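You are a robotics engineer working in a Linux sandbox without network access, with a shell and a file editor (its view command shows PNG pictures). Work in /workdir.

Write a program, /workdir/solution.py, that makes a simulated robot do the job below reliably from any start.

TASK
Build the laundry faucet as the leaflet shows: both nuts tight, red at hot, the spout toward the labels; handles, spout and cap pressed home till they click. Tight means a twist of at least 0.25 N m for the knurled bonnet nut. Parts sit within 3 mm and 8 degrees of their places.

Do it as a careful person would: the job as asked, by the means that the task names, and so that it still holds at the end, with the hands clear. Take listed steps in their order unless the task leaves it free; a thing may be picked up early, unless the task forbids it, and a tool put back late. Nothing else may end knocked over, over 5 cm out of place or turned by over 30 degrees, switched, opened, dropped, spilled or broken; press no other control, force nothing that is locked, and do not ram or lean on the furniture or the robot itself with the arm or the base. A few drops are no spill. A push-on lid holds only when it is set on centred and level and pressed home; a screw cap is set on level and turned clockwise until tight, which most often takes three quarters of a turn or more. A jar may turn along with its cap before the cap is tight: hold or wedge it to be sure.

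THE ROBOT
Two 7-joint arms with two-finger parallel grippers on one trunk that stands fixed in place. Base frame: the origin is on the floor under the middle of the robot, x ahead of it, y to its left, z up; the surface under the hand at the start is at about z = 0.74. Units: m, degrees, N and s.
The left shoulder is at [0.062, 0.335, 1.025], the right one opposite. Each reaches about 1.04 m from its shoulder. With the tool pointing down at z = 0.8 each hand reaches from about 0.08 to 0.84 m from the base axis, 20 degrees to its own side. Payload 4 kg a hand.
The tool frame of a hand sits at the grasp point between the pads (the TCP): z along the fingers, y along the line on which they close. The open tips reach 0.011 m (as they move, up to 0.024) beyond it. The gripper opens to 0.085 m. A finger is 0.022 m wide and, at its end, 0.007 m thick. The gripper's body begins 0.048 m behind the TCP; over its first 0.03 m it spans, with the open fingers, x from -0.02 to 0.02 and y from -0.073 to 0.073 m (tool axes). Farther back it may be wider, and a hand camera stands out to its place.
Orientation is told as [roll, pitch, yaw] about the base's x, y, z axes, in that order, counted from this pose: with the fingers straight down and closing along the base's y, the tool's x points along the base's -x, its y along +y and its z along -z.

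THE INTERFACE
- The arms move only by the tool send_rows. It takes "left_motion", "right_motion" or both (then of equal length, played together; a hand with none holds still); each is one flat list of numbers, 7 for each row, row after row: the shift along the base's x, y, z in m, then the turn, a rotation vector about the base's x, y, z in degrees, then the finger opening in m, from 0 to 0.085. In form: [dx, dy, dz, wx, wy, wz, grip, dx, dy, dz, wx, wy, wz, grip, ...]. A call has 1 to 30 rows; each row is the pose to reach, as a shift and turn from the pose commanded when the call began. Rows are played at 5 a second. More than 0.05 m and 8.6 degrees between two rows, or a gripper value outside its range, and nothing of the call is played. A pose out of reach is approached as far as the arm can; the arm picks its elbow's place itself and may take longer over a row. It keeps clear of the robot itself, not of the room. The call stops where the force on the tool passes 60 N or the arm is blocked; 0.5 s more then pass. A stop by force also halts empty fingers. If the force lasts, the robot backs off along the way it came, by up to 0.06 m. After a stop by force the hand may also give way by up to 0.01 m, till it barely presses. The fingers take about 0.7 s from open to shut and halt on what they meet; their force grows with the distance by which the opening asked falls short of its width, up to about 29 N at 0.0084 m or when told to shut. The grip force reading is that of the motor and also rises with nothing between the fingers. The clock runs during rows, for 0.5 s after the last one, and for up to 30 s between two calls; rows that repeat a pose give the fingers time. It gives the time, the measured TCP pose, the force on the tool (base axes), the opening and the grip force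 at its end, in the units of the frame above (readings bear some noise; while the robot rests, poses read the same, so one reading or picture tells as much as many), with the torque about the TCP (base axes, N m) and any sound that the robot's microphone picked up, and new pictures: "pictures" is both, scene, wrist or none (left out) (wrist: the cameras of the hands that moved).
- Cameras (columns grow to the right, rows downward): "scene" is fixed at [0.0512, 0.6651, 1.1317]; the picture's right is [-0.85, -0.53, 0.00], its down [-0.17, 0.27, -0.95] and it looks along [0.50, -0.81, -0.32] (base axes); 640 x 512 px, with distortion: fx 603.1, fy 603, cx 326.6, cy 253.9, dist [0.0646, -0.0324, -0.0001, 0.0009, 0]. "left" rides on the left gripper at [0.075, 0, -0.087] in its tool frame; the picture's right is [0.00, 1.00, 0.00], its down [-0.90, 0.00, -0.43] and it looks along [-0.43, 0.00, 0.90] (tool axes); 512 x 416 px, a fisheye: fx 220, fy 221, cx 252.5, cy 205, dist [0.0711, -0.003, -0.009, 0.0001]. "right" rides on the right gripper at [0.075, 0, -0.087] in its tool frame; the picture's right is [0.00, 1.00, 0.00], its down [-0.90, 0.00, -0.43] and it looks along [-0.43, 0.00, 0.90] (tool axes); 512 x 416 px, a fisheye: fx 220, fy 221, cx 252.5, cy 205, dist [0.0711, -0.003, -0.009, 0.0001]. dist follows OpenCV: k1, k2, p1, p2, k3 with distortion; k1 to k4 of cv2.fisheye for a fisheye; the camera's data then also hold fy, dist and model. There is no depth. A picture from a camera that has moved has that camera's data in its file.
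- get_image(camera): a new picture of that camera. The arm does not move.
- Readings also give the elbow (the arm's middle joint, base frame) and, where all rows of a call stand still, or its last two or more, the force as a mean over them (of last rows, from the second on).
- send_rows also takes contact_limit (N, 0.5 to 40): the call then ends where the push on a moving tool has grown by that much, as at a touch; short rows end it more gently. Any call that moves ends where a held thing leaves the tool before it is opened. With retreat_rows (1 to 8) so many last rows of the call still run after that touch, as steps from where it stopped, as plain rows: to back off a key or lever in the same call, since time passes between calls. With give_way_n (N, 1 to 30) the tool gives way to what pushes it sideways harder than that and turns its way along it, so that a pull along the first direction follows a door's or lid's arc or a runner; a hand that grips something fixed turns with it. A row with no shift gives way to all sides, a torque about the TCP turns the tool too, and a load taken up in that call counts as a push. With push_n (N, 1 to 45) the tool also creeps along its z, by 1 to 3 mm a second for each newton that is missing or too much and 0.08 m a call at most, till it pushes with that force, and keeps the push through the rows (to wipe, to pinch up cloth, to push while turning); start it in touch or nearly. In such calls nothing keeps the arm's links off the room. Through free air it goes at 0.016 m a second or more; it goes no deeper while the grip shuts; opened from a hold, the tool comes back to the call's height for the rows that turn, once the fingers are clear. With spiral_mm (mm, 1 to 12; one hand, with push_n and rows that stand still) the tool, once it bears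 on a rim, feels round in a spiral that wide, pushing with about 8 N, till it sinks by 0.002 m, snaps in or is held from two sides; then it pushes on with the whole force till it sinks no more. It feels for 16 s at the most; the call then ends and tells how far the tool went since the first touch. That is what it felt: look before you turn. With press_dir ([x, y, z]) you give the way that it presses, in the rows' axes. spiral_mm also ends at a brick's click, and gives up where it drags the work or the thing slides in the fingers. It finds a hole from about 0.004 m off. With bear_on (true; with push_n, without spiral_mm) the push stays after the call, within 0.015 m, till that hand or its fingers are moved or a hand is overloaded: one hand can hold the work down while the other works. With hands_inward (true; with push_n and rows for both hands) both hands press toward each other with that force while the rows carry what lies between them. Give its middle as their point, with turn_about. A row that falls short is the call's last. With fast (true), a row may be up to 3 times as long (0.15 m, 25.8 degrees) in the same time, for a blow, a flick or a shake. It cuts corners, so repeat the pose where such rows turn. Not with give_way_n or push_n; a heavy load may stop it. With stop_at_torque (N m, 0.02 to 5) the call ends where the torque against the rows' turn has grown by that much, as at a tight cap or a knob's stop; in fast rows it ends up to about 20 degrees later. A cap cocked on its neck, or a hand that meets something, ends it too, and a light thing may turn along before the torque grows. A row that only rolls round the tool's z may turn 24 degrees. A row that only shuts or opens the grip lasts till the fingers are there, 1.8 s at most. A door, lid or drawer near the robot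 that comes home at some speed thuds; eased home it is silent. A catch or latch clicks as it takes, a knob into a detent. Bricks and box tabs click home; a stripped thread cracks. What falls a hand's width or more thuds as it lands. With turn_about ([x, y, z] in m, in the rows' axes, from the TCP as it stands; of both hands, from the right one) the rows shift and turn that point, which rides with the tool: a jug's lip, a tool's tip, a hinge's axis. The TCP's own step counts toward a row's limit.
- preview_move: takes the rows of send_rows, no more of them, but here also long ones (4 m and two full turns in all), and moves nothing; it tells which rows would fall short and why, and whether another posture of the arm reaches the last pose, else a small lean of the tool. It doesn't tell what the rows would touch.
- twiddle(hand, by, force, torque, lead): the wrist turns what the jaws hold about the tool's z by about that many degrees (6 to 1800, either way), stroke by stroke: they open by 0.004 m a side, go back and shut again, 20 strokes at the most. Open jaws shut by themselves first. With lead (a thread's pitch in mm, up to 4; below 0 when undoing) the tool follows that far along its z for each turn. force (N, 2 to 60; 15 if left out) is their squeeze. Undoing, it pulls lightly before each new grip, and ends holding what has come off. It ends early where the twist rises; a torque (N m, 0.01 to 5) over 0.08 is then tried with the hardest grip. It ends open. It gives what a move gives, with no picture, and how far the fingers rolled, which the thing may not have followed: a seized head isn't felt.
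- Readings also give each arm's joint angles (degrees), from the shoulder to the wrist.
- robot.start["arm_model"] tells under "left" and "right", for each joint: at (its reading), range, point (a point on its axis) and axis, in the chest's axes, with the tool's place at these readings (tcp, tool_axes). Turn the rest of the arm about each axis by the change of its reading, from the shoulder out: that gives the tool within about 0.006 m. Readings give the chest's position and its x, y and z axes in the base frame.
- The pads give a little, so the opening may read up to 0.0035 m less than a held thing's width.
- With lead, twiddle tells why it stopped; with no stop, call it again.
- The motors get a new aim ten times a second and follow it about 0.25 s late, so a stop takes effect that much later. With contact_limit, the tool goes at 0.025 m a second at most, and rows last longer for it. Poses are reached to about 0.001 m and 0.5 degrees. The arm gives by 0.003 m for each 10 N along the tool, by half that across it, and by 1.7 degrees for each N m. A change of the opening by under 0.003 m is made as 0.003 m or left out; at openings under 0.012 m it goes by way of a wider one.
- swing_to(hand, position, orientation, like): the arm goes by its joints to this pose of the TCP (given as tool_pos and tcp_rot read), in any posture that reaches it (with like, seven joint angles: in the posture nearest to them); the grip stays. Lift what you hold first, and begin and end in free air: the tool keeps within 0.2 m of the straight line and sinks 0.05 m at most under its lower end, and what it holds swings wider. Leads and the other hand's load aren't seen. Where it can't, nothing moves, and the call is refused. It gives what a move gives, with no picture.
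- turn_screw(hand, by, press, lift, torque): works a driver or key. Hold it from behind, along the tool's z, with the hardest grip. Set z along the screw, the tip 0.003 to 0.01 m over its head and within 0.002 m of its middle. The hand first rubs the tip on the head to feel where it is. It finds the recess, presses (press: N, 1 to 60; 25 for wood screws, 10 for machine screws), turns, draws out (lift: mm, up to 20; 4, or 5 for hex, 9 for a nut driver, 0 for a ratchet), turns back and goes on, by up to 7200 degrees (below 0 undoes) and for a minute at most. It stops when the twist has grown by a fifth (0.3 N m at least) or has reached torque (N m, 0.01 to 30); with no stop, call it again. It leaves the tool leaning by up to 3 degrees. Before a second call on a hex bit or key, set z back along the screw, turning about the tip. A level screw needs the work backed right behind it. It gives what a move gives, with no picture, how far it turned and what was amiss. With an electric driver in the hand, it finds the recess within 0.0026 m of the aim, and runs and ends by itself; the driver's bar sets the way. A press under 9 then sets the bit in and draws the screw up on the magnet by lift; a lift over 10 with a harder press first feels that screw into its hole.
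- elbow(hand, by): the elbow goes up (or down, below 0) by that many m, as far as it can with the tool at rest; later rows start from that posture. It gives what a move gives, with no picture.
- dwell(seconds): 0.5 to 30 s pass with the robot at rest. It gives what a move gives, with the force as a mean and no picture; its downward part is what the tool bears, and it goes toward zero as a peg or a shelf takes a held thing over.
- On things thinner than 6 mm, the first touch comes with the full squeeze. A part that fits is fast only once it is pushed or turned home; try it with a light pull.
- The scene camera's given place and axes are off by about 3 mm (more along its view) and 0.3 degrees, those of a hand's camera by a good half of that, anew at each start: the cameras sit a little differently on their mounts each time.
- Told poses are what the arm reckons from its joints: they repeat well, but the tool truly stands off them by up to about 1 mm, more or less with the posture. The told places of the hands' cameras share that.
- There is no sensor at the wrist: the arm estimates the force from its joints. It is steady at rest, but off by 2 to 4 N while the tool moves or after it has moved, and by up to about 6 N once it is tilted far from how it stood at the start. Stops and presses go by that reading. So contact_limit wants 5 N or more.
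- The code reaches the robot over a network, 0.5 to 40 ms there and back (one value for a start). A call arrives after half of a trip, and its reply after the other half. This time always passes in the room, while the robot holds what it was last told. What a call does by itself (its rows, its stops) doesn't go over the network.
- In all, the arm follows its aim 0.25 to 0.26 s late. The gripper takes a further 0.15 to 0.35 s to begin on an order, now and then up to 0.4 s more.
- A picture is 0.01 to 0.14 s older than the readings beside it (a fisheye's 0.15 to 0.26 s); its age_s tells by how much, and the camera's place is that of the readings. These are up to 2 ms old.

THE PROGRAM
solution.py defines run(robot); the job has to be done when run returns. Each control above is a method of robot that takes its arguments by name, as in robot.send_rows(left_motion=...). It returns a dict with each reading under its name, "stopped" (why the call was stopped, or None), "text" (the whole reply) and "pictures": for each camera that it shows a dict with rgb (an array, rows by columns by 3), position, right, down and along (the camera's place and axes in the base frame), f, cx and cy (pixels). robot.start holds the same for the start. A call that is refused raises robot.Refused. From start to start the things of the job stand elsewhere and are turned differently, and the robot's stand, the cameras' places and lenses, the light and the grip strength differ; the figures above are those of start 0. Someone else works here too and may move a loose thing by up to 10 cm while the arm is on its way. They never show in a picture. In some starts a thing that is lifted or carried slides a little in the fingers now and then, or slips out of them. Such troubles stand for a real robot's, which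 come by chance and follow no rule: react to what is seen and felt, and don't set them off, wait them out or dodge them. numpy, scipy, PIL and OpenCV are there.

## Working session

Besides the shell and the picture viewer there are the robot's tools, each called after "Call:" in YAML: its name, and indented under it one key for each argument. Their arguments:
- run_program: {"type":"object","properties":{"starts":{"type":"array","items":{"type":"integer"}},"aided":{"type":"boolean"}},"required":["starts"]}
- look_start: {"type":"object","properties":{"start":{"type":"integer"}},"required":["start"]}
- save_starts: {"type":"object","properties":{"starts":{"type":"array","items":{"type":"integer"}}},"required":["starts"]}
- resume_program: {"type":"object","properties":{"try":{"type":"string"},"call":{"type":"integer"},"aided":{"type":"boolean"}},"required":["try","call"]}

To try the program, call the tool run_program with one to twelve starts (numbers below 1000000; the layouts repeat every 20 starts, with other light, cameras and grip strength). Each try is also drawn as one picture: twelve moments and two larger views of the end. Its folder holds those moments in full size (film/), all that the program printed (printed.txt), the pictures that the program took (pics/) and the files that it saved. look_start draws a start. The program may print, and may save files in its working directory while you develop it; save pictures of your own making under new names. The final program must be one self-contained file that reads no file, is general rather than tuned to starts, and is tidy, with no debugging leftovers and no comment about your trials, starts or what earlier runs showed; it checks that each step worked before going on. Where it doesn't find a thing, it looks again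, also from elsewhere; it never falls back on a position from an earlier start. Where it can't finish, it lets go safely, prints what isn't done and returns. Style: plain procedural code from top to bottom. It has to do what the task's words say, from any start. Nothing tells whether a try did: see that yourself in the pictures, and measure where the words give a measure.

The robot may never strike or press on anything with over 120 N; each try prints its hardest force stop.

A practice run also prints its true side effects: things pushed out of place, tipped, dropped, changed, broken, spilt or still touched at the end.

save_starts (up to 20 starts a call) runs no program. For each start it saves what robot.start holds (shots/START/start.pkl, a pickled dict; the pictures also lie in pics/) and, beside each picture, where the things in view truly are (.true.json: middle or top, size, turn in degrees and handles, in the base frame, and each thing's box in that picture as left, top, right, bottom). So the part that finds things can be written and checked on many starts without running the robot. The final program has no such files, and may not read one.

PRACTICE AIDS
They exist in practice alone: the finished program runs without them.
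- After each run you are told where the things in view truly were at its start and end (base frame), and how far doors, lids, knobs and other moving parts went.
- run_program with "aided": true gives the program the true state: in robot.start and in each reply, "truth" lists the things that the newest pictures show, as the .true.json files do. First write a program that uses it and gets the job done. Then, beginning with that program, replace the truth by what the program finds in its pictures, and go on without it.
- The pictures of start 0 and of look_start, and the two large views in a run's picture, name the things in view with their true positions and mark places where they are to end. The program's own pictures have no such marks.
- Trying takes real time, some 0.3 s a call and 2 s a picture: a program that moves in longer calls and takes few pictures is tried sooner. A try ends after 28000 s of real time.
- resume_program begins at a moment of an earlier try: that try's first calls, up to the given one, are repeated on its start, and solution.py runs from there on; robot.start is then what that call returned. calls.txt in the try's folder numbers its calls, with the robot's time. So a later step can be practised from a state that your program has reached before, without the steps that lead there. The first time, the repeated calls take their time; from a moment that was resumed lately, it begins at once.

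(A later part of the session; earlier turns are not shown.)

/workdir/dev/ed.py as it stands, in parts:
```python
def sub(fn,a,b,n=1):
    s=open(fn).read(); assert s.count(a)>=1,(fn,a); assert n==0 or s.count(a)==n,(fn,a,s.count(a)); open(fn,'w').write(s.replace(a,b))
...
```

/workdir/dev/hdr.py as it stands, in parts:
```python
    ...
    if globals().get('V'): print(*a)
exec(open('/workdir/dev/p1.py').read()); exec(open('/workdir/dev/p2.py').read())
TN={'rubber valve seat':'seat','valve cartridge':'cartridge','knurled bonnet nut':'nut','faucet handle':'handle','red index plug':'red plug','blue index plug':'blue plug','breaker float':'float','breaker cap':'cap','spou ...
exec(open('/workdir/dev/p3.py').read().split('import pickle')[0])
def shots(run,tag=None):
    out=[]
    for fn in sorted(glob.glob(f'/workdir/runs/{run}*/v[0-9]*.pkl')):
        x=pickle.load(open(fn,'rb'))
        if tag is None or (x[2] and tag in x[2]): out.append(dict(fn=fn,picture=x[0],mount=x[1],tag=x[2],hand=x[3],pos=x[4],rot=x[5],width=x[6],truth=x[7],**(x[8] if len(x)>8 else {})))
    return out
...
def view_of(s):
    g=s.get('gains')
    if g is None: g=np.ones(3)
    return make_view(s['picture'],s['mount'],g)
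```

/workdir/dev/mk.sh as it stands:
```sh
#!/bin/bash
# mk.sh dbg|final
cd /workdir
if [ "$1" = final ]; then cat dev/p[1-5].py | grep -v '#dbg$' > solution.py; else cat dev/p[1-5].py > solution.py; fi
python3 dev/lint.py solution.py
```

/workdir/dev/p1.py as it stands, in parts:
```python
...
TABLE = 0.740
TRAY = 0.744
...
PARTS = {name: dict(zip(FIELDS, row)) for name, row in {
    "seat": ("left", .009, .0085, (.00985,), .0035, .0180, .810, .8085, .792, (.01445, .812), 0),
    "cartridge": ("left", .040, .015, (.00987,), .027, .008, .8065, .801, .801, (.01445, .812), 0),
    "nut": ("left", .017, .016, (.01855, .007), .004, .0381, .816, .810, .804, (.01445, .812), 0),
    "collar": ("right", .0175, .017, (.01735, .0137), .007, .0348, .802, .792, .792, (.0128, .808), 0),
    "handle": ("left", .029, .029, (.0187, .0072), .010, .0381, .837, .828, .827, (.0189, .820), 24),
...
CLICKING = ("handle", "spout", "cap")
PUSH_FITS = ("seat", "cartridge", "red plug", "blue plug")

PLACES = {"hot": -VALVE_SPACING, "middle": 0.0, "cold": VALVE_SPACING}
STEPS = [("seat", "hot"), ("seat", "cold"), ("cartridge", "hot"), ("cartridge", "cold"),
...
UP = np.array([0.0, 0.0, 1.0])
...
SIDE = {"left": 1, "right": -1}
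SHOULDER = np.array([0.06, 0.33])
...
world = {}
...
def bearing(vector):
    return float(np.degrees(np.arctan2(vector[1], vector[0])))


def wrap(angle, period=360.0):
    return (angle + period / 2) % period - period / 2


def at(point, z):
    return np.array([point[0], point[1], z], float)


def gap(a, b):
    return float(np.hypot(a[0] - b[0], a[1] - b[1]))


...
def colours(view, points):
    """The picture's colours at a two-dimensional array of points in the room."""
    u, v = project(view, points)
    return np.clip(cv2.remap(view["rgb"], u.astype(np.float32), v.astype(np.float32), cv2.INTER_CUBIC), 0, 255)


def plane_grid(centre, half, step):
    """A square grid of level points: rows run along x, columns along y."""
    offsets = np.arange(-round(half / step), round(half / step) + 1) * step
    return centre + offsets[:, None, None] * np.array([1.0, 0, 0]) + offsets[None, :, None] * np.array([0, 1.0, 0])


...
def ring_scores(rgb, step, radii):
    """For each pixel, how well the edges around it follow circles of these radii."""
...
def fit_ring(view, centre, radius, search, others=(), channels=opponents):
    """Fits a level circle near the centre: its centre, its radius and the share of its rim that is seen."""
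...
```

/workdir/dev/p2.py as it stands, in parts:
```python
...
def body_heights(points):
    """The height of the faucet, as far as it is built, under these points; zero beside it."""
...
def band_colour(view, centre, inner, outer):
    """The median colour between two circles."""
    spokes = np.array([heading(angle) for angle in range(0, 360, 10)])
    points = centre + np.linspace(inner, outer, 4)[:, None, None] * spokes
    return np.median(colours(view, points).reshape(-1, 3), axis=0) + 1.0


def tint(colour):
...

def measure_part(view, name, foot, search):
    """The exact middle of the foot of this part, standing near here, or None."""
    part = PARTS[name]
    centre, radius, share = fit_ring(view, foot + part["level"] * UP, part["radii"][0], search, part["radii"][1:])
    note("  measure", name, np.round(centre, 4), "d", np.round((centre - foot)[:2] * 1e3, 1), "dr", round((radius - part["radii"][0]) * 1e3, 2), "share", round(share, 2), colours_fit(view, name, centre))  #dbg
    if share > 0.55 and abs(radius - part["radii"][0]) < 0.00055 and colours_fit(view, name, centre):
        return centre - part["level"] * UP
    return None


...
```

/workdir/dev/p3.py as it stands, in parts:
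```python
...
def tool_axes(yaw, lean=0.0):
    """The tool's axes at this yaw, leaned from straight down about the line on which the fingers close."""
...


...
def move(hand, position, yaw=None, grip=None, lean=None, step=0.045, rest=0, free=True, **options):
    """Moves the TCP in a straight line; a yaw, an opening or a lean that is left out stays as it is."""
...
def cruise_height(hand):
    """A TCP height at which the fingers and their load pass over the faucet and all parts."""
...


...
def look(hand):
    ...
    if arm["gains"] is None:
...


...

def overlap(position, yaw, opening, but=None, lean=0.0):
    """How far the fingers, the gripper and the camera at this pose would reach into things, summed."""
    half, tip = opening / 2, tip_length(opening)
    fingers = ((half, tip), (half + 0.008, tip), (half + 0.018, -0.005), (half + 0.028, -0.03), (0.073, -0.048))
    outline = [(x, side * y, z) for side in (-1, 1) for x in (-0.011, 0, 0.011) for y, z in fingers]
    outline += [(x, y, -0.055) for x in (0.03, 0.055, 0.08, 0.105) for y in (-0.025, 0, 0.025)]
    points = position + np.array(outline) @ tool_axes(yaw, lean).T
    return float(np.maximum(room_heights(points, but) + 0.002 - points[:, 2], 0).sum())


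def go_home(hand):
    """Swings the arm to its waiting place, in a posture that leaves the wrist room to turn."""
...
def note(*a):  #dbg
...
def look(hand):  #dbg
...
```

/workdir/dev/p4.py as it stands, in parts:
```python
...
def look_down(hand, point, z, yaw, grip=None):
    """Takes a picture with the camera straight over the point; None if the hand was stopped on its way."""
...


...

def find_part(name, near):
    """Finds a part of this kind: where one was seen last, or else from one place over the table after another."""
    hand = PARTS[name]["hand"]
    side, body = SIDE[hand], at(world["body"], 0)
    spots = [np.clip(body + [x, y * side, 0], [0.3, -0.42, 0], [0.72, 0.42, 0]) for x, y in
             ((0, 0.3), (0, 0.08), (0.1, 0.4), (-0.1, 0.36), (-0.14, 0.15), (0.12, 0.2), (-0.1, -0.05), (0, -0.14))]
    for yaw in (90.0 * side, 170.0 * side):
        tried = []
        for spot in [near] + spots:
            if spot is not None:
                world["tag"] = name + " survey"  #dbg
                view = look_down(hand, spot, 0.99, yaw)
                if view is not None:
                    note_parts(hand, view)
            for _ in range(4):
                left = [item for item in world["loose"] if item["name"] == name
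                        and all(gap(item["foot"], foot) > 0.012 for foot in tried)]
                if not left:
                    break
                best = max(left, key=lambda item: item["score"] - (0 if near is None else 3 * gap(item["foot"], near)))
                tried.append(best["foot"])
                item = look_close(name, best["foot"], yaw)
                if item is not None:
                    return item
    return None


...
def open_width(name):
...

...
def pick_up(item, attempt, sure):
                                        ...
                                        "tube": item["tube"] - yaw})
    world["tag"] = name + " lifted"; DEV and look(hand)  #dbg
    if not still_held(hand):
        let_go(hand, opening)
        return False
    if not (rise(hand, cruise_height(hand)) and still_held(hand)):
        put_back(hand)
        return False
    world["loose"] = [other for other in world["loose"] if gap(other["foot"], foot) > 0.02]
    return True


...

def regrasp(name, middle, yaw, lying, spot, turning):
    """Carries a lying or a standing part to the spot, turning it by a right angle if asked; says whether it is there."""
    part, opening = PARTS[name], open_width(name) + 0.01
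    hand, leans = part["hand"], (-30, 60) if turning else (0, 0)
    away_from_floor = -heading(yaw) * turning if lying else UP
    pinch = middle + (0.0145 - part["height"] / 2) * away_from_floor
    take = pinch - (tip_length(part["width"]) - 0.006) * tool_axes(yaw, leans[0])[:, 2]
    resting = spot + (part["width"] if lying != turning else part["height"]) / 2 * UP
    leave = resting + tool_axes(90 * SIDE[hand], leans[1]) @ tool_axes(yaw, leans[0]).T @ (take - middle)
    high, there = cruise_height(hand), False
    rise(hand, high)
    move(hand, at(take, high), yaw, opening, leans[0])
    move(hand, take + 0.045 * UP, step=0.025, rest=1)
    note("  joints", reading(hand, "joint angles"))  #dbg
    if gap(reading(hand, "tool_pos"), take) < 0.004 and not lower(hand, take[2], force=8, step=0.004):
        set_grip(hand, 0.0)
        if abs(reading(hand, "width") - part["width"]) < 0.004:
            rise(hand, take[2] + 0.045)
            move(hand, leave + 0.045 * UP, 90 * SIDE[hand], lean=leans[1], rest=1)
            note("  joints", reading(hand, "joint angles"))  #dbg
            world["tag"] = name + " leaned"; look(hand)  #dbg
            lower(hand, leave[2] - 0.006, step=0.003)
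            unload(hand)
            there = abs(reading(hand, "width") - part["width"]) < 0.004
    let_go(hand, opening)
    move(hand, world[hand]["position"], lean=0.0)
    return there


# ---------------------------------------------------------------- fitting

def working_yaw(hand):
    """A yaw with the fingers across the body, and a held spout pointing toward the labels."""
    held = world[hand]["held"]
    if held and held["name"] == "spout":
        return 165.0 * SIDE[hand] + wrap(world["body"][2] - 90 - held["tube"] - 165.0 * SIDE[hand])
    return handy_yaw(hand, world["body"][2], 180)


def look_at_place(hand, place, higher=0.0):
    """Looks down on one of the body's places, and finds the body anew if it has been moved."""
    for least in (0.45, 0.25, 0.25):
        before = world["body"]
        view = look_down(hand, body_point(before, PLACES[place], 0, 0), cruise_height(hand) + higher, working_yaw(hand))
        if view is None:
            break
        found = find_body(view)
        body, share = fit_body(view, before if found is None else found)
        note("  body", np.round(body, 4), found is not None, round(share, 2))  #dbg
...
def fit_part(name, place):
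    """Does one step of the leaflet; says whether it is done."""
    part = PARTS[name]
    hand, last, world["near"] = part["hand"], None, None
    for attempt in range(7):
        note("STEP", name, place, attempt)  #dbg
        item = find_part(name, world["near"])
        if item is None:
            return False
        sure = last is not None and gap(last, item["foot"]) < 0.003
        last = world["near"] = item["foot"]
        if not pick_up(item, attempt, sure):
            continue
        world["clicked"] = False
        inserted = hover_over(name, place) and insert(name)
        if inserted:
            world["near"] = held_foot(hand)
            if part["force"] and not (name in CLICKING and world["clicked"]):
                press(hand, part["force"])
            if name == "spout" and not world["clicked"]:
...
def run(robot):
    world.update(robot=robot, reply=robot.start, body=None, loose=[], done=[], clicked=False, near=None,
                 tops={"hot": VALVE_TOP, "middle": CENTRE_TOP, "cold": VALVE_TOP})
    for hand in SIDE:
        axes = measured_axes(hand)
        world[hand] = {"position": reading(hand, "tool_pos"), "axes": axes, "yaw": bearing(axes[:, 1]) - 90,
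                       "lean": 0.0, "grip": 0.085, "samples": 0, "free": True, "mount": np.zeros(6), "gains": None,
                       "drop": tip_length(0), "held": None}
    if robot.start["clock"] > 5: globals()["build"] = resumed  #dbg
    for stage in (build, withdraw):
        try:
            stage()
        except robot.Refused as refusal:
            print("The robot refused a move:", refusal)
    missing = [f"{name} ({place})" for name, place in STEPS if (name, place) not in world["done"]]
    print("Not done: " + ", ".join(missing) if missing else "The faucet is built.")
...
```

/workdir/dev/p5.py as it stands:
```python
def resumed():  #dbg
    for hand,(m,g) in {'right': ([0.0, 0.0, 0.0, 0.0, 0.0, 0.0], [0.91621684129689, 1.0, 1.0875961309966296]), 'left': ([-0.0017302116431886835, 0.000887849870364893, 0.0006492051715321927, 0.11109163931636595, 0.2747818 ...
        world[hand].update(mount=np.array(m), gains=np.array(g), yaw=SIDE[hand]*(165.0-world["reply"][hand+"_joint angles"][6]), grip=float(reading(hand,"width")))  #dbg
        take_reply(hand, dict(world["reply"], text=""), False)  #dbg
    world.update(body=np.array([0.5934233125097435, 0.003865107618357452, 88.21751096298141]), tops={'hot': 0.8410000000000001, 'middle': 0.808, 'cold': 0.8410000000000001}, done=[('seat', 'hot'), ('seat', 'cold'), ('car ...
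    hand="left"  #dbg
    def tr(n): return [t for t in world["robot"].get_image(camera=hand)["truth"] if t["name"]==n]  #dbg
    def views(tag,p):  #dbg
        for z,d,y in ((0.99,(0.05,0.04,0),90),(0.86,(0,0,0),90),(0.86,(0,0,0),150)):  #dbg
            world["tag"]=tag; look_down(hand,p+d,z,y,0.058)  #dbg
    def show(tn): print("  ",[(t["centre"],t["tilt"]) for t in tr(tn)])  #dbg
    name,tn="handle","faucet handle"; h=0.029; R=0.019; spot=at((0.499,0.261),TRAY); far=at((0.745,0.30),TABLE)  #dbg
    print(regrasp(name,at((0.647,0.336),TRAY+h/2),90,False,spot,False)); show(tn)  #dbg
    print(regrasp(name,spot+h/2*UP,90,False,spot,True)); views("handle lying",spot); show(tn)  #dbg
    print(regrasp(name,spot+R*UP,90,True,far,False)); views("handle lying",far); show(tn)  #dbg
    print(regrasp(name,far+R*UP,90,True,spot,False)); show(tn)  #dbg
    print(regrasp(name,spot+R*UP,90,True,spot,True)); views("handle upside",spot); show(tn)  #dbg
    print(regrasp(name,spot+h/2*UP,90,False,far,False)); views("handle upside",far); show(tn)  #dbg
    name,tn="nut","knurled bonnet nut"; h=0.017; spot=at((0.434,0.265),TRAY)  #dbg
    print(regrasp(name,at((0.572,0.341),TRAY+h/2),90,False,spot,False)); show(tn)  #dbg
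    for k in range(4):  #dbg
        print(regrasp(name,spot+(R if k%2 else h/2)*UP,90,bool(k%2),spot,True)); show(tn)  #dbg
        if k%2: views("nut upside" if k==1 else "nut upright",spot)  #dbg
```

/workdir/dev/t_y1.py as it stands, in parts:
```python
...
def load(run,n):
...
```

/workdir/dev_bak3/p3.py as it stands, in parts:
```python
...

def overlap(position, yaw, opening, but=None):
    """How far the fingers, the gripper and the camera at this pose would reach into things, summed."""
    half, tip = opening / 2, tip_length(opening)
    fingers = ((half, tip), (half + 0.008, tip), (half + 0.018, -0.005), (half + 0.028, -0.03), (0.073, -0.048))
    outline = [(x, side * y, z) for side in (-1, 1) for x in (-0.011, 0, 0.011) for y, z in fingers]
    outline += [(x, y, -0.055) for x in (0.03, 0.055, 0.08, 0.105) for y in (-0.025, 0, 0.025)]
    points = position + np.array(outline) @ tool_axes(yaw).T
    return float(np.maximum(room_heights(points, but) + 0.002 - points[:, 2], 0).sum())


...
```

View /workdir/dev/o.png

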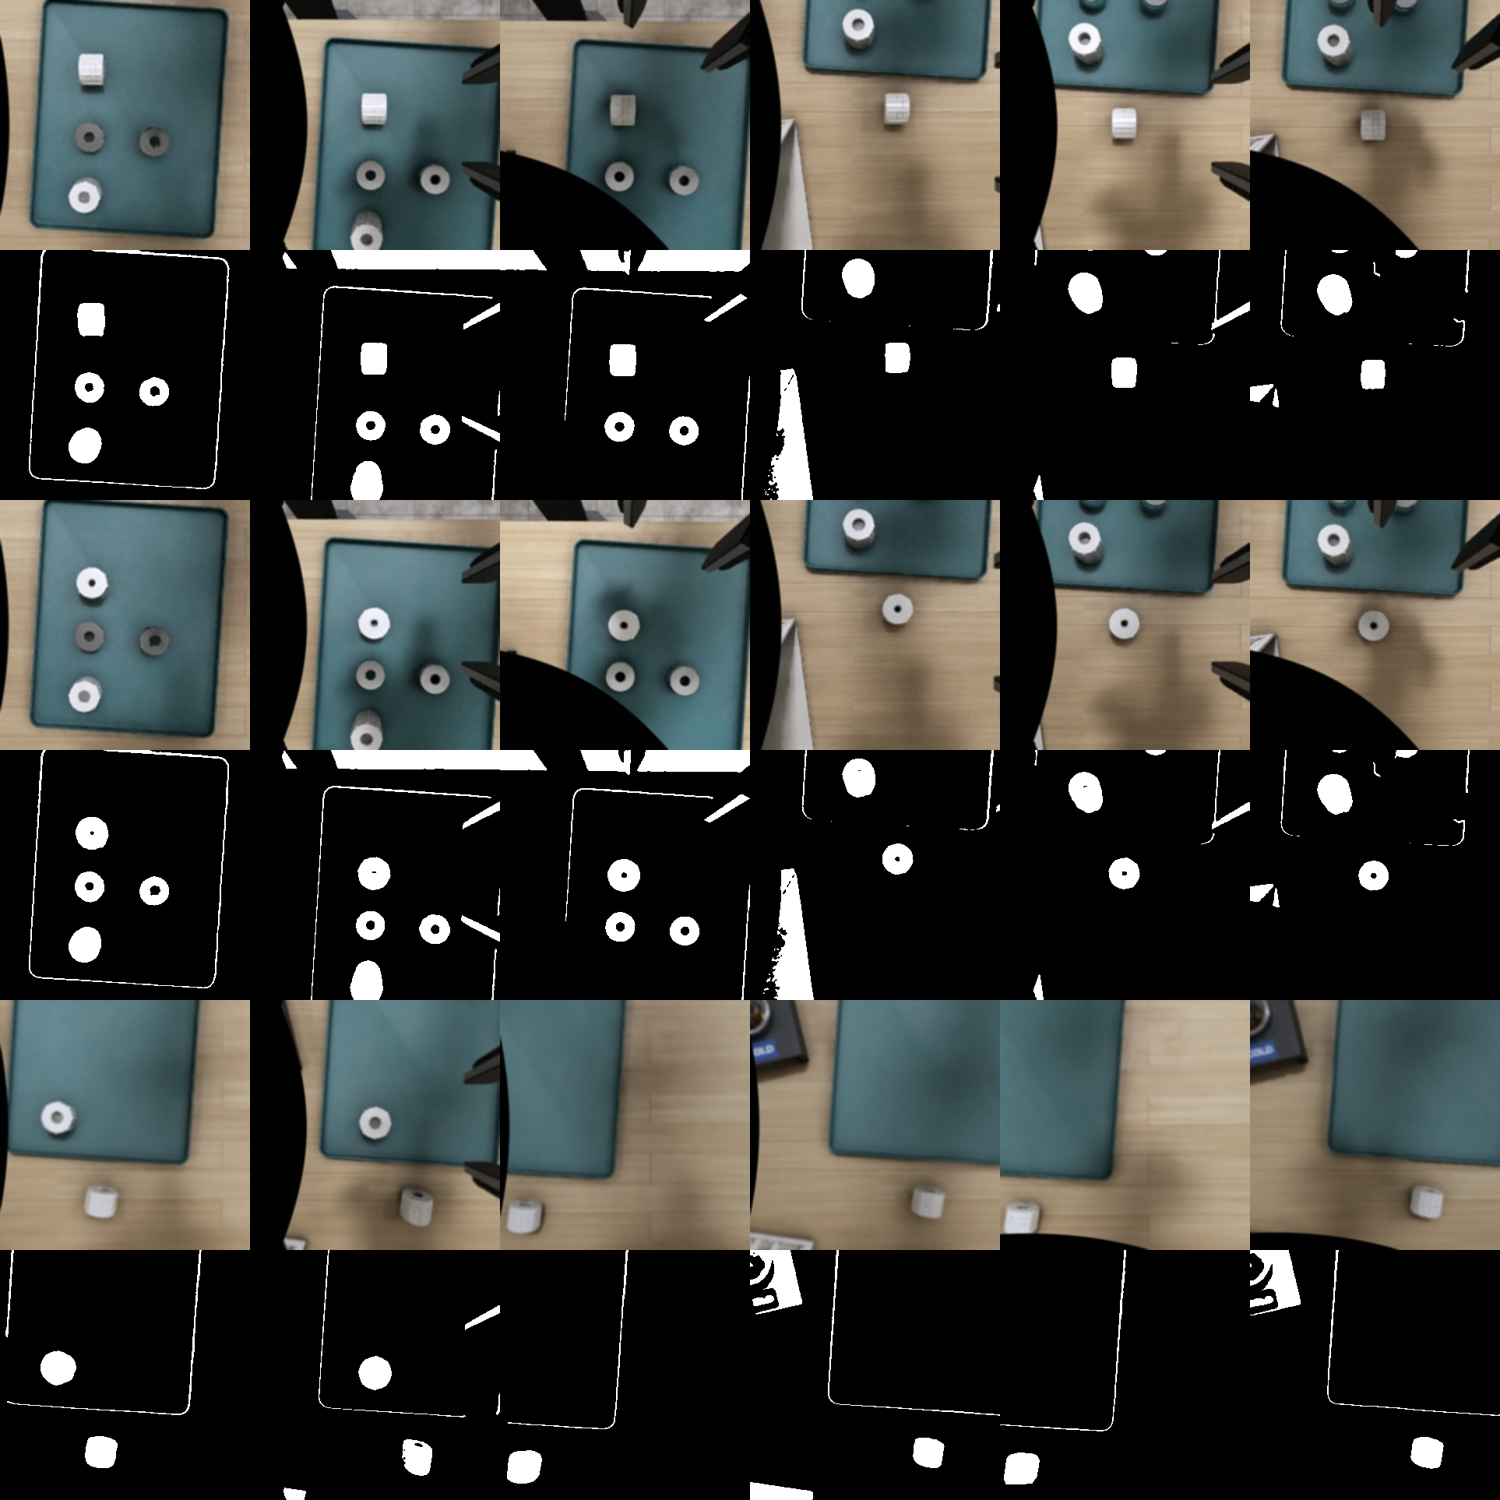

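```bash
cd /workdir && cat > /tmp/e6.py <<'E'
exec(open('/workdir/dev/ed.py').read())
P='/workdir/dev/p4.py'; P1='/workdir/dev/p1.py'; P2='/workdir/dev/p2.py'; P3='/workdir/dev/p3.py'
sub(P3,'''def overlap(position, yaw, opening, but=None, lean=0.0):''','''def overlap(position, yaw, opening, but=None):''')
sub(P3,'''@ tool_axes(yaw, lean).T
    return float(np.max''','''@ tool_axes(yaw).T
    return float(np.max''')
sub(P1,'''PUSH_FITS = ("seat", "cartridge", "red plug", "blue plug")
''','''PUSH_FITS = ("seat", "cartridge", "red plug", "blue plug")
UNDERSIDE_BORES = {"nut": 0.015, "handle": 0.004}
''')
sub(P2,'''def measure_part(''','''def upside_down(view, name, top):
    """Whether this face of a nut or a handle shows the bore of its underside."""
    rgb = colours(view, plane_grid(top, 0.02, 0.0004))
    return name in UNDERSIDE_BORES and ring_scores(rgb, 0.0004, (UNDERSIDE_BORES[name],))[48:53, 48:53].max() > 0.65


def measure_part(''')
sub(P2,'''        return centre - part["level"] * UP
    return None
''','''        return None if upside_down(view, name, centre) else centre - part["level"] * UP
    return None


def grey_blocks(view):
    """Grey things of about a handle's size: the middle, the short side's direction and both sides of each."""
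    step, found = 0.001, []
    grid = plane_grid(at(view["origin"], TRAY + 0.017), 0.85 * (view["origin"][2] - TRAY), step)
    r, g, b = cv2.GaussianBlur(colours(view, grid), (0, 0), 1).transpose(2, 0, 1)
    mask = ((r < 1.16 * b) & (r > 0.86 * g) & (g > 30) & (body_heights(grid) == 0)).astype(np.uint8)
    mask = cv2.morphologyEx(mask, cv2.MORPH_OPEN, np.ones((4, 4), np.uint8))
    for outline in cv2.findContours(mask, cv2.RETR_EXTERNAL, cv2.CHAIN_APPROX_NONE)[0]:
        corners = cv2.boxPoints(cv2.minAreaRect(outline))[:, ::-1] * step + grid[0, 0, :2]
        short, long = sorted(np.diff(corners[:3], axis=0), key=np.linalg.norm)
        sides = np.linalg.norm([short, long], axis=1)
        if sides[0] > 0.013 and 0.03 < sides[1] < 0.06:
            found.append((at(corners.mean(axis=0), TRAY), bearing(short), sides))
    return found
''')
sub(P,'''def find_part(name, near):
    """Finds a part of this kind: where one was seen last, or else from one place over the table after another."""
    hand = PARTS[name]["hand"]
    side, body = SIDE[hand], at(world["body"], 0)
    spots = [np.clip(body + [x, y * side, 0], [0.3, -0.42, 0], [0.72, 0.42, 0]) for x, y in
             ((0, 0.3), (0, 0.08), (0.1, 0.4), (-0.1, 0.36), (-0.14, 0.15), (0.12, 0.2), (-0.1, -0.05), (0, -0.14))]
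    for yaw in (90.0 * side, 170.0 * side):
        tried = []
        for spot in [near] + spots:
''','''def survey_spots(hand):
    """Places from over which this hand's camera sees its side of the table."""
    return [np.clip(at(world["body"], 0) + [x, y * SIDE[hand], 0], [0.3, -0.42, 0], [0.72, 0.42, 0]) for x, y in
            ((0, 0.3), (0, 0.08), (0.1, 0.4), (-0.1, 0.36), (-0.14, 0.15), (0.12, 0.2), (-0.1, -0.05), (0, -0.14))]


def find_part(name, near):
    """Finds a part of this kind: where one was seen last, or else from one place over the table after another."""
    hand = PARTS[name]["hand"]
    for yaw in (90.0 * SIDE[hand], 170.0 * SIDE[hand]):
        tried = []
        for spot in [near] + survey_spots(hand):
''')
sub(P,'''    world["loose"] = [other for other in world["loose"] if gap(other["foot"], foot) > 0.02]
''','''    world["loose"] = [other for other in world["loose"] if gap(other["foot"], foot) > 0.02]
    world["vacated"].append(foot)
''')
sub(P,'loose=[], done=[], clicked=False, near=None,','loose=[], vacated=[], done=[], clicked=False, near=None,')
sub(P,'''def regrasp(name, middle, yaw, lying, spot, turning):
    """Carries a lying or a standing part to the spot, turning it by a right angle if asked; says whether it is there."""
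    part, opening = PARTS[name], open_width(name) + 0.01
''','''def fallen_pose(name, point):
    """If this part lies or stands upside down here: its middle, a yaw at which to take it, and whether it lies."""
    part = PARTS[name]
    hand = part["hand"]
    world["tag"] = name + " fallen"  #dbg
    view = look_down(hand, point, cruise_height(hand), 90.0 * SIDE[hand])
    for middle, axis, sides in grey_blocks(view) if view else []:
        note("  block", np.round(middle, 4), round(axis), np.round(sides * 1e3, 1))  #dbg
        if gap(middle, point) < 0.03:
            floor = TRAY if tint(band_colour(view, middle, 0.024, 0.032)) == "teal" else TABLE
            if np.abs(sides - [1.1 * part["height"], part["width"]]).max() < 0.0035:
                return at(middle, floor + part["width"] / 2), SIDE[hand] * (100 + wrap(SIDE[hand] * axis - 100, 180)), True
            top, radius, share = fit_ring(view, at(middle, floor + part["height"]), part["radii"][0], 0.004)
            if share > 0.5 and abs(radius - part["radii"][0]) < 0.0008 and upside_down(view, name, top):
                return top - part["height"] / 2 * UP, 90.0 * SIDE[hand], False
    return None


def find_fallen(name):
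    """Looks over the table for a part of this kind that has fallen over; gives its pose, or None."""
    hand, tried = PARTS[name]["hand"], []
    for spot in survey_spots(hand):
        world["tag"] = name + " fallen survey"  #dbg
        view = look_down(hand, spot, 0.99, 90.0 * SIDE[hand])
        for middle, _, _ in grey_blocks(view) if view else []:
            if gap(middle, SHOULDER * [1, SIDE[hand]]) < 0.76 and all(gap(middle, other) > 0.02 for other in tried):
                tried.append(middle)
                pose = fallen_pose(name, middle)
                if pose is not None:
                    return pose
    return None


def regrasp(name, middle, yaw, lying, spot, turning):
    """Carries a lying or standing part to the spot, turning it by a right angle if asked; says whether it is there."""
    part, opening = PARTS[name], 0.08 if lying else open_width(name)
''')
sub(P,'''    world["tag"] = name + " leaned"; look(hand)  #dbg
'''.replace('    world','            world'),'')
sub(P,'''    move(hand, world[hand]["position"], lean=0.0)
    return there
''','''    move(hand, world[hand]["position"], lean=0.0)
    return there


def stand_up(name):
    """Takes a fallen nut or handle to a free spot on its tray and turns it till it is upright; says if it found one."""
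    hand, pose = PARTS[name]["hand"], find_fallen(name)
    note("FALLEN", pose)  #dbg
    if pose is None:
        return False
    spots = [np.mean(world["vacated"][:4], axis=0)] + world["vacated"][:4]
    spot = max(spots, key=lambda point: min([0.08] + [gap(point, item["foot"]) for item in world["loose"]]))
    world["near"] = spot
    for turning in (False, True, True, True):
        if not regrasp(name, *pose, spot, turning):
            break
        pose = fallen_pose(name, spot)
        note("POSE", pose)  #dbg
        if pose is None:
            break
    go_home(hand)
    return True
''')
sub(P,'''        if item is None:
            return False
        sure =''','''        if item is None:
            if name in UNDERSIDE_BORES and stand_up(name):
                continue
            return False
        sure =''')
sub('/workdir/dev/mkres.py',"""    world.update(body=""","""    world.update(vacated=[np.array(v) for v in {vac!r}], body=""")
sub('/workdir/dev/mkres.py',"""calls=[""","""vac=[]
for k in range(1,n):
    y=pickle.load(open(d+'/v%03d.pkl'%k,'rb'))
    if y[2] and 'lifted' in y[2]: vac.append(y[8]['held']['item']['foot'].tolist())
calls=[""")
E
python3 /tmp/e6.py; rm -f dev/p5.py; dev/mk.sh dbg; cat > dev/t_y5.py <<'E'
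exec(open('/workdir/dev/hdr.py').read())
from multiprocessing import Pool
world.update(body=np.array([0.593,0.004,88.]),tops={},done=[])
for s in shots('025')+shots('026'):
    if s['tag'] and s['tag'].split()[1] in('upside','upright','lying'):
        v=view_of(s); print(s['fn'][14:17],s['fn'][-7:-4],s['tag'],[(np.round(m[:2],3).tolist(),round(a),np.round(sd*1e3,1).tolist()) for m,a,sd in grey_blocks(v) if gap(m,v['origin'])<(0.03 if s['pos'][2]<0.9 else 0.08)])
def f(s):
    v=view_of(s); name=s['tag'].split()[0]; part=PARTS[name]
    c,r,sh=fit_ring(v,at(v['origin'],TRAY+part['level']),part['radii'][0],0.009,part['radii'][1:])
    if sh<0.5 or abs(r-part['radii'][0])>0.0006: return None
    return name,round(float(ring_scores(colours(v,plane_grid(c,0.02,0.0004)),0.0004,(UNDERSIDE_BORES[name],))[48:53,48:53].max()),2)
def g(s):
    world.update(body=s['body'],tops=s['tops'],done=s['done']); v=view_of(s)
    T=[t for t in s['truth'] or [] if t['name'] in('faucet handle','knurled bonnet nut')]
    return [(s['fn'][14:],np.round(m[:2],3).tolist(),np.round(sd*1e3).tolist()) for m,a,sd in grey_blocks(v) if all(gap(m,t['centre'])>0.02 for t in T)]
if __name__=='__main__':
    B=[s for r in ('008','010','012','013','014','015','016','017') for s in shots(r,'close') if s['tag'].split()[0] in('nut','handle')]
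    with Pool(8) as p:
        R=[x for x in p.map(f,B) if x]
        for n in('nut','handle'): X=sorted(x[1] for x in R if x[0]==n); print(n,len(X),X[-6:])
        C=[s for r in ('014','015','016','017') for s in shots(r,'survey') if s['hand']=='left' and 'body' in s and s['tag'].split()[0] in('nut','handle')]
        R=p.map(g,C); print(len(C),sum(R,[]))
E
python3 dev/t_y5.py
```

```text
unused top: []
run UNDEFINED {'resumed'}
1225 lines; long: [834]
025 002 nut lying [([0.503, 0.339], 148, [20.1, 34.1])]
025 003 nut lying [([0.506, 0.34], 153, [20.1, 32.2])]
025 004 nut lying [([0.506, 0.34], 151, [20.4, 34.1])]
025 006 nut upside [([0.455, 0.352], 90, [40.0, 47.0])]
025 007 nut upside [([0.455, 0.351], 90, [40.0, 45.0])]
025 008 nut upside [([0.457, 0.353], 90, [37.0, 37.0])]
025 009 handle lying [([0.649, 0.338], 68, [41.2, 41.4]), ([0.643, 0.25], 18, [41.7, 42.4])]
025 010 handle lying [([0.649, 0.338], 27, [40.7, 42.0]), ([0.643, 0.25], 18, [41.4, 42.7])]
025 011 handle lying []
025 012 handle upside [([0.643, 0.252], 108, [41.1, 41.1])]
025 013 handle upside [([0.643, 0.252], 0, [41.0, 41.0]), ([0.567, 0.256], 90, [47.0, 55.0])]
025 014 handle upside []
026 003 handle lying [([0.573, 0.34], 90, [37.0, 37.0]), ([0.567, 0.256], 90, [37.0, 38.0])]
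026 004 handle lying [([0.481, 0.261], 90, [34.0, 40.0])]
026 005 handle lying [([0.482, 0.261], 90, [34.0, 40.0])]
026 007 handle lying [([0.745, 0.303], 90, [31.0, 38.0])]
026 008 handle lying [([0.745, 0.3], 90, [32.0, 38.0])]
026 009 handle lying [([0.746, 0.3], 90, [31.0, 37.0])]
026 012 handle upside [([0.574, 0.34], 0, [36.0, 38.0]), ([0.568, 0.256], 135, [36.8, 38.2]), ([0.499, 0.26], 90, [41.0, 42.0])]
026 013 handle upside [([0.5, 0.261], 104, [41.5, 42.0])]
026 014 handle upside [([0.501, 0.261], 0, [41.0, 41.0])]
026 016 handle upside [([0.746, 0.302], 90, [39.0, 39.0])]
026 017 handle upside [([0.747, 0.3], 63, [39.4, 39.8])]
026 018 handle upside [([0.748, 0.3], 90, [38.0, 38.0])]
026 022 nut upside [([0.435, 0.265], 135, [38.9, 38.9])]
026 023 nut upside [([0.436, 0.265], 0, [37.0, 37.0])]
026 024 nut upside [([0.436, 0.265], 0, [36.0, 37.0])]
026 027 nut upright [([0.436, 0.265], 90, [38.0, 39.0])]
026 028 nut upright [([0.435, 0.265], 56, [37.2, 37.7])]
026 029 nut upright [([0.436, 0.265], 0, [37.0, 37.0])]
nut 165 [0.04, 0.04, 0.04, 0.04, 0.05, 0.05]
handle 127 [0.37, 0.37, 0.38, 0.38, 0.39, 0.41]
96 [('014_start100/v056.pkl', [0.241, 0.058], [36.0, 48.0]), ('014_start102/v056.pkl', [0.345, 0.118], [28.0, 58.0]), ('014_start102/v062.pkl', [0.661, -0.199], [22.0, 36.0]), ('014_start102/v062.pkl', [0.398, 0.215], [16.0, 44.0]), ('014_start102/v063.pkl', [0.671, -0.206], [23.0, 34.0]), ('014_start102/v063.pkl', [0.621, 0.12], [33.0, 56.0]), ('014_start102/v063.pkl', [0.554, 0.113], [35.0, 60.0]), ('014_start102/v063.pkl', [0.524, -0.211], [29.0, 31.0]), ('014_start102/v065.pkl', [0.524, -0.214], [23.0, 30.0]), ('014_start102/v071.pkl', [0.754, 0.147], [15.0, 35.0]), ('014_start102/v071.pkl', [0.338, 0.007], [16.0, 35.0]), ('014_start102/v076.pkl', [0.527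, -0.214], [30.0, 31.0]), ('014_start102/v077.pkl', [0.668, -0.206], [32.0, 36.0]), ('014_start102/v077.pkl', [0.621, 0.12], [32.0, 55.0]), ('014_start102/v077.pkl', [0.524, -0.211], [30.0, 31.0]), ('014_start102/v077.pkl', [0.347, 0.052], [22.0, 59.0]), ('014_start103/v067.pkl', [0.455, 0.261], [23.0, 34.0]), ('014_start103/v067.pkl', [0.429, 0.072], [23.0, 49.0]), ('014_start106/v064.pkl', [0.362, 0.296], [14.0, 53.0]), ('014_start107/v065.pkl', [0.683, 0.499], [18.0, 49.0]), ('014_start108/v046.pkl', [0.384, 0.172], [23.0, 58.0]), ('014_start108/v051.pkl', [0.384, 0.172], [23.0, 58.0]), ('014_start108/v056.pkl', [0.385, 0.171], [23.0, 58.0]), ('014_start108/v061.pkl', [0.767, 0.629], [19.0, 30.0]), ('014_start108/v061.pkl', [0.384, 0.172], [22.0, 58.0]), ('014_start108/v066.pkl', [0.384, 0.17], [24.0, 59.0]), ('014_start108/v071.pkl', [0.761, 0.622], [16.0, 49.0]), ('014_start108/v071.pkl', [0.734, 0.562], [15.0, 36.0]), ('015_start108/v068.pkl', [0.363, 0.184], [16.0, 46.0]), ('015_start108/v075.pkl', [0.362, 0.184], [14.0, 40.0]), ('015_start108/v076.pkl', [0.844, -0.028], [34.0, 53.0]), ('015_start108/v076.pkl', [0.471, 0.352], [15.0, 35.0]), ('015_start109/v066.pkl', [0.289, 0.148], [20.0, 39.0]), ('015_start109/v067.pkl', [0.566, 0.35], [21.0, 45.0]), ('015_start117/v066.pkl', [0.297, 0.505], [21.0, 45.0]), ('015_start117/v067.pkl', [0.344, 0.063], [29.0, 48.0]), ('015_start117/v067.pkl', [0.314, 0.098], [20.0, 57.0]), ('015_start128/v068.pkl', [0.364, 0.184], [18.0, 57.0]), ('015_start128/v069.pkl', [0.477, 0.361], [19.0, 47.0]), ('015_start136/v070.pkl', [0.488, 0.485], [16.0, 42.0]), ('015_start136/v070.pkl', [0.341, 0.09], [43.0, 55.0]), ('016_start146/v063.pkl', [0.562, 0.514], [17.0, 59.0]), ('016_start146/v063.pkl', [0.277, 0.129], [26.0, 59.0]), ('016_start146/v070.pkl',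 [0.561, 0.516], [16.0, 59.0]), ('016_start146/v070.pkl', [0.276, 0.13], [25.0, 56.0]), ('016_start148/v065.pkl', [0.366, 0.186], [17.0, 53.0]), ('016_start149/v067.pkl', [0.285, 0.148], [23.0, 47.0]), ('016_start156/v043.pkl', [0.704, 0.516], [16.0, 43.0]), ('016_start156/v043.pkl', [0.346, 0.118], [28.0, 52.0]), ('016_start158/v065.pkl', [0.564, 0.452], [22.0, 41.0]), ('017_start109/v066.pkl', [0.291, 0.15], [19.0, 38.0]), ('017_start128/v064.pkl', [0.479, 0.582], [18.0, 42.0]), ('017_start128/v064.pkl', [0.365, 0.184], [16.0, 52.0]), ('017_start136/v068.pkl', [0.487, 0.485], [16.0, 42.0]), ('017_start136/v068.pkl', [0.341, 0.091], [44.0, 55.0]), ('017_start150/v061.pkl', [0.293, 0.459], [17.0, 46.0]), ('017_start161/v063.pkl', [0.68, 0.024], [20.0, 50.0]), ('017_start161/v063.pkl', [0.237, 0.058], [42.0, 58.0]), ('017_start162/v060.pkl', [0.473, 0.529], [18.0, 54.0]), ('017_start162/v060.pkl', [0.348, 0.121], [26.0, 54.0]), ('017_start172/v044.pkl', [0.386, 0.195], [16.0, 54.0]), ('017_start172/v072.pkl', [0.564, 0.568], [17.0, 42.0]), ('017_start174/v042.pkl', [0.673, 0.511], [15.0, 40.0]), ('017_start174/v077.pkl', [0.751, 0.643], [20.0, 58.0]), ('017_start174/v077.pkl', [0.553, 0.653], [26.0, 39.0]), ('017_start174/v082.pkl', [0.797, -0.164], [19.0, 56.0]), ('017_start174/v082.pkl', [0.508, -0.273], [31.0, 32.0]), ('017_start174/v082.pkl', [0.406, 0.072], [17.0, 60.0]), ('017_start174/v085.pkl', [0.354, 0.264], [26.0, 30.0]), ('017_start174/v089.pkl', [0.512, -0.274], [31.0, 32.0]), ('017_start174/v089.pkl', [0.16, -0.182], [29.0, 38.0]), ('017_start174/v090.pkl', [0.509, -0.272], [32.0, 32.0]), ('017_start177/v069.pkl', [0.55, 0.453], [17.0, 59.0]), ('017_start177/v069.pkl', [0.298, 0.507], [20.0, 31.0])]
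```

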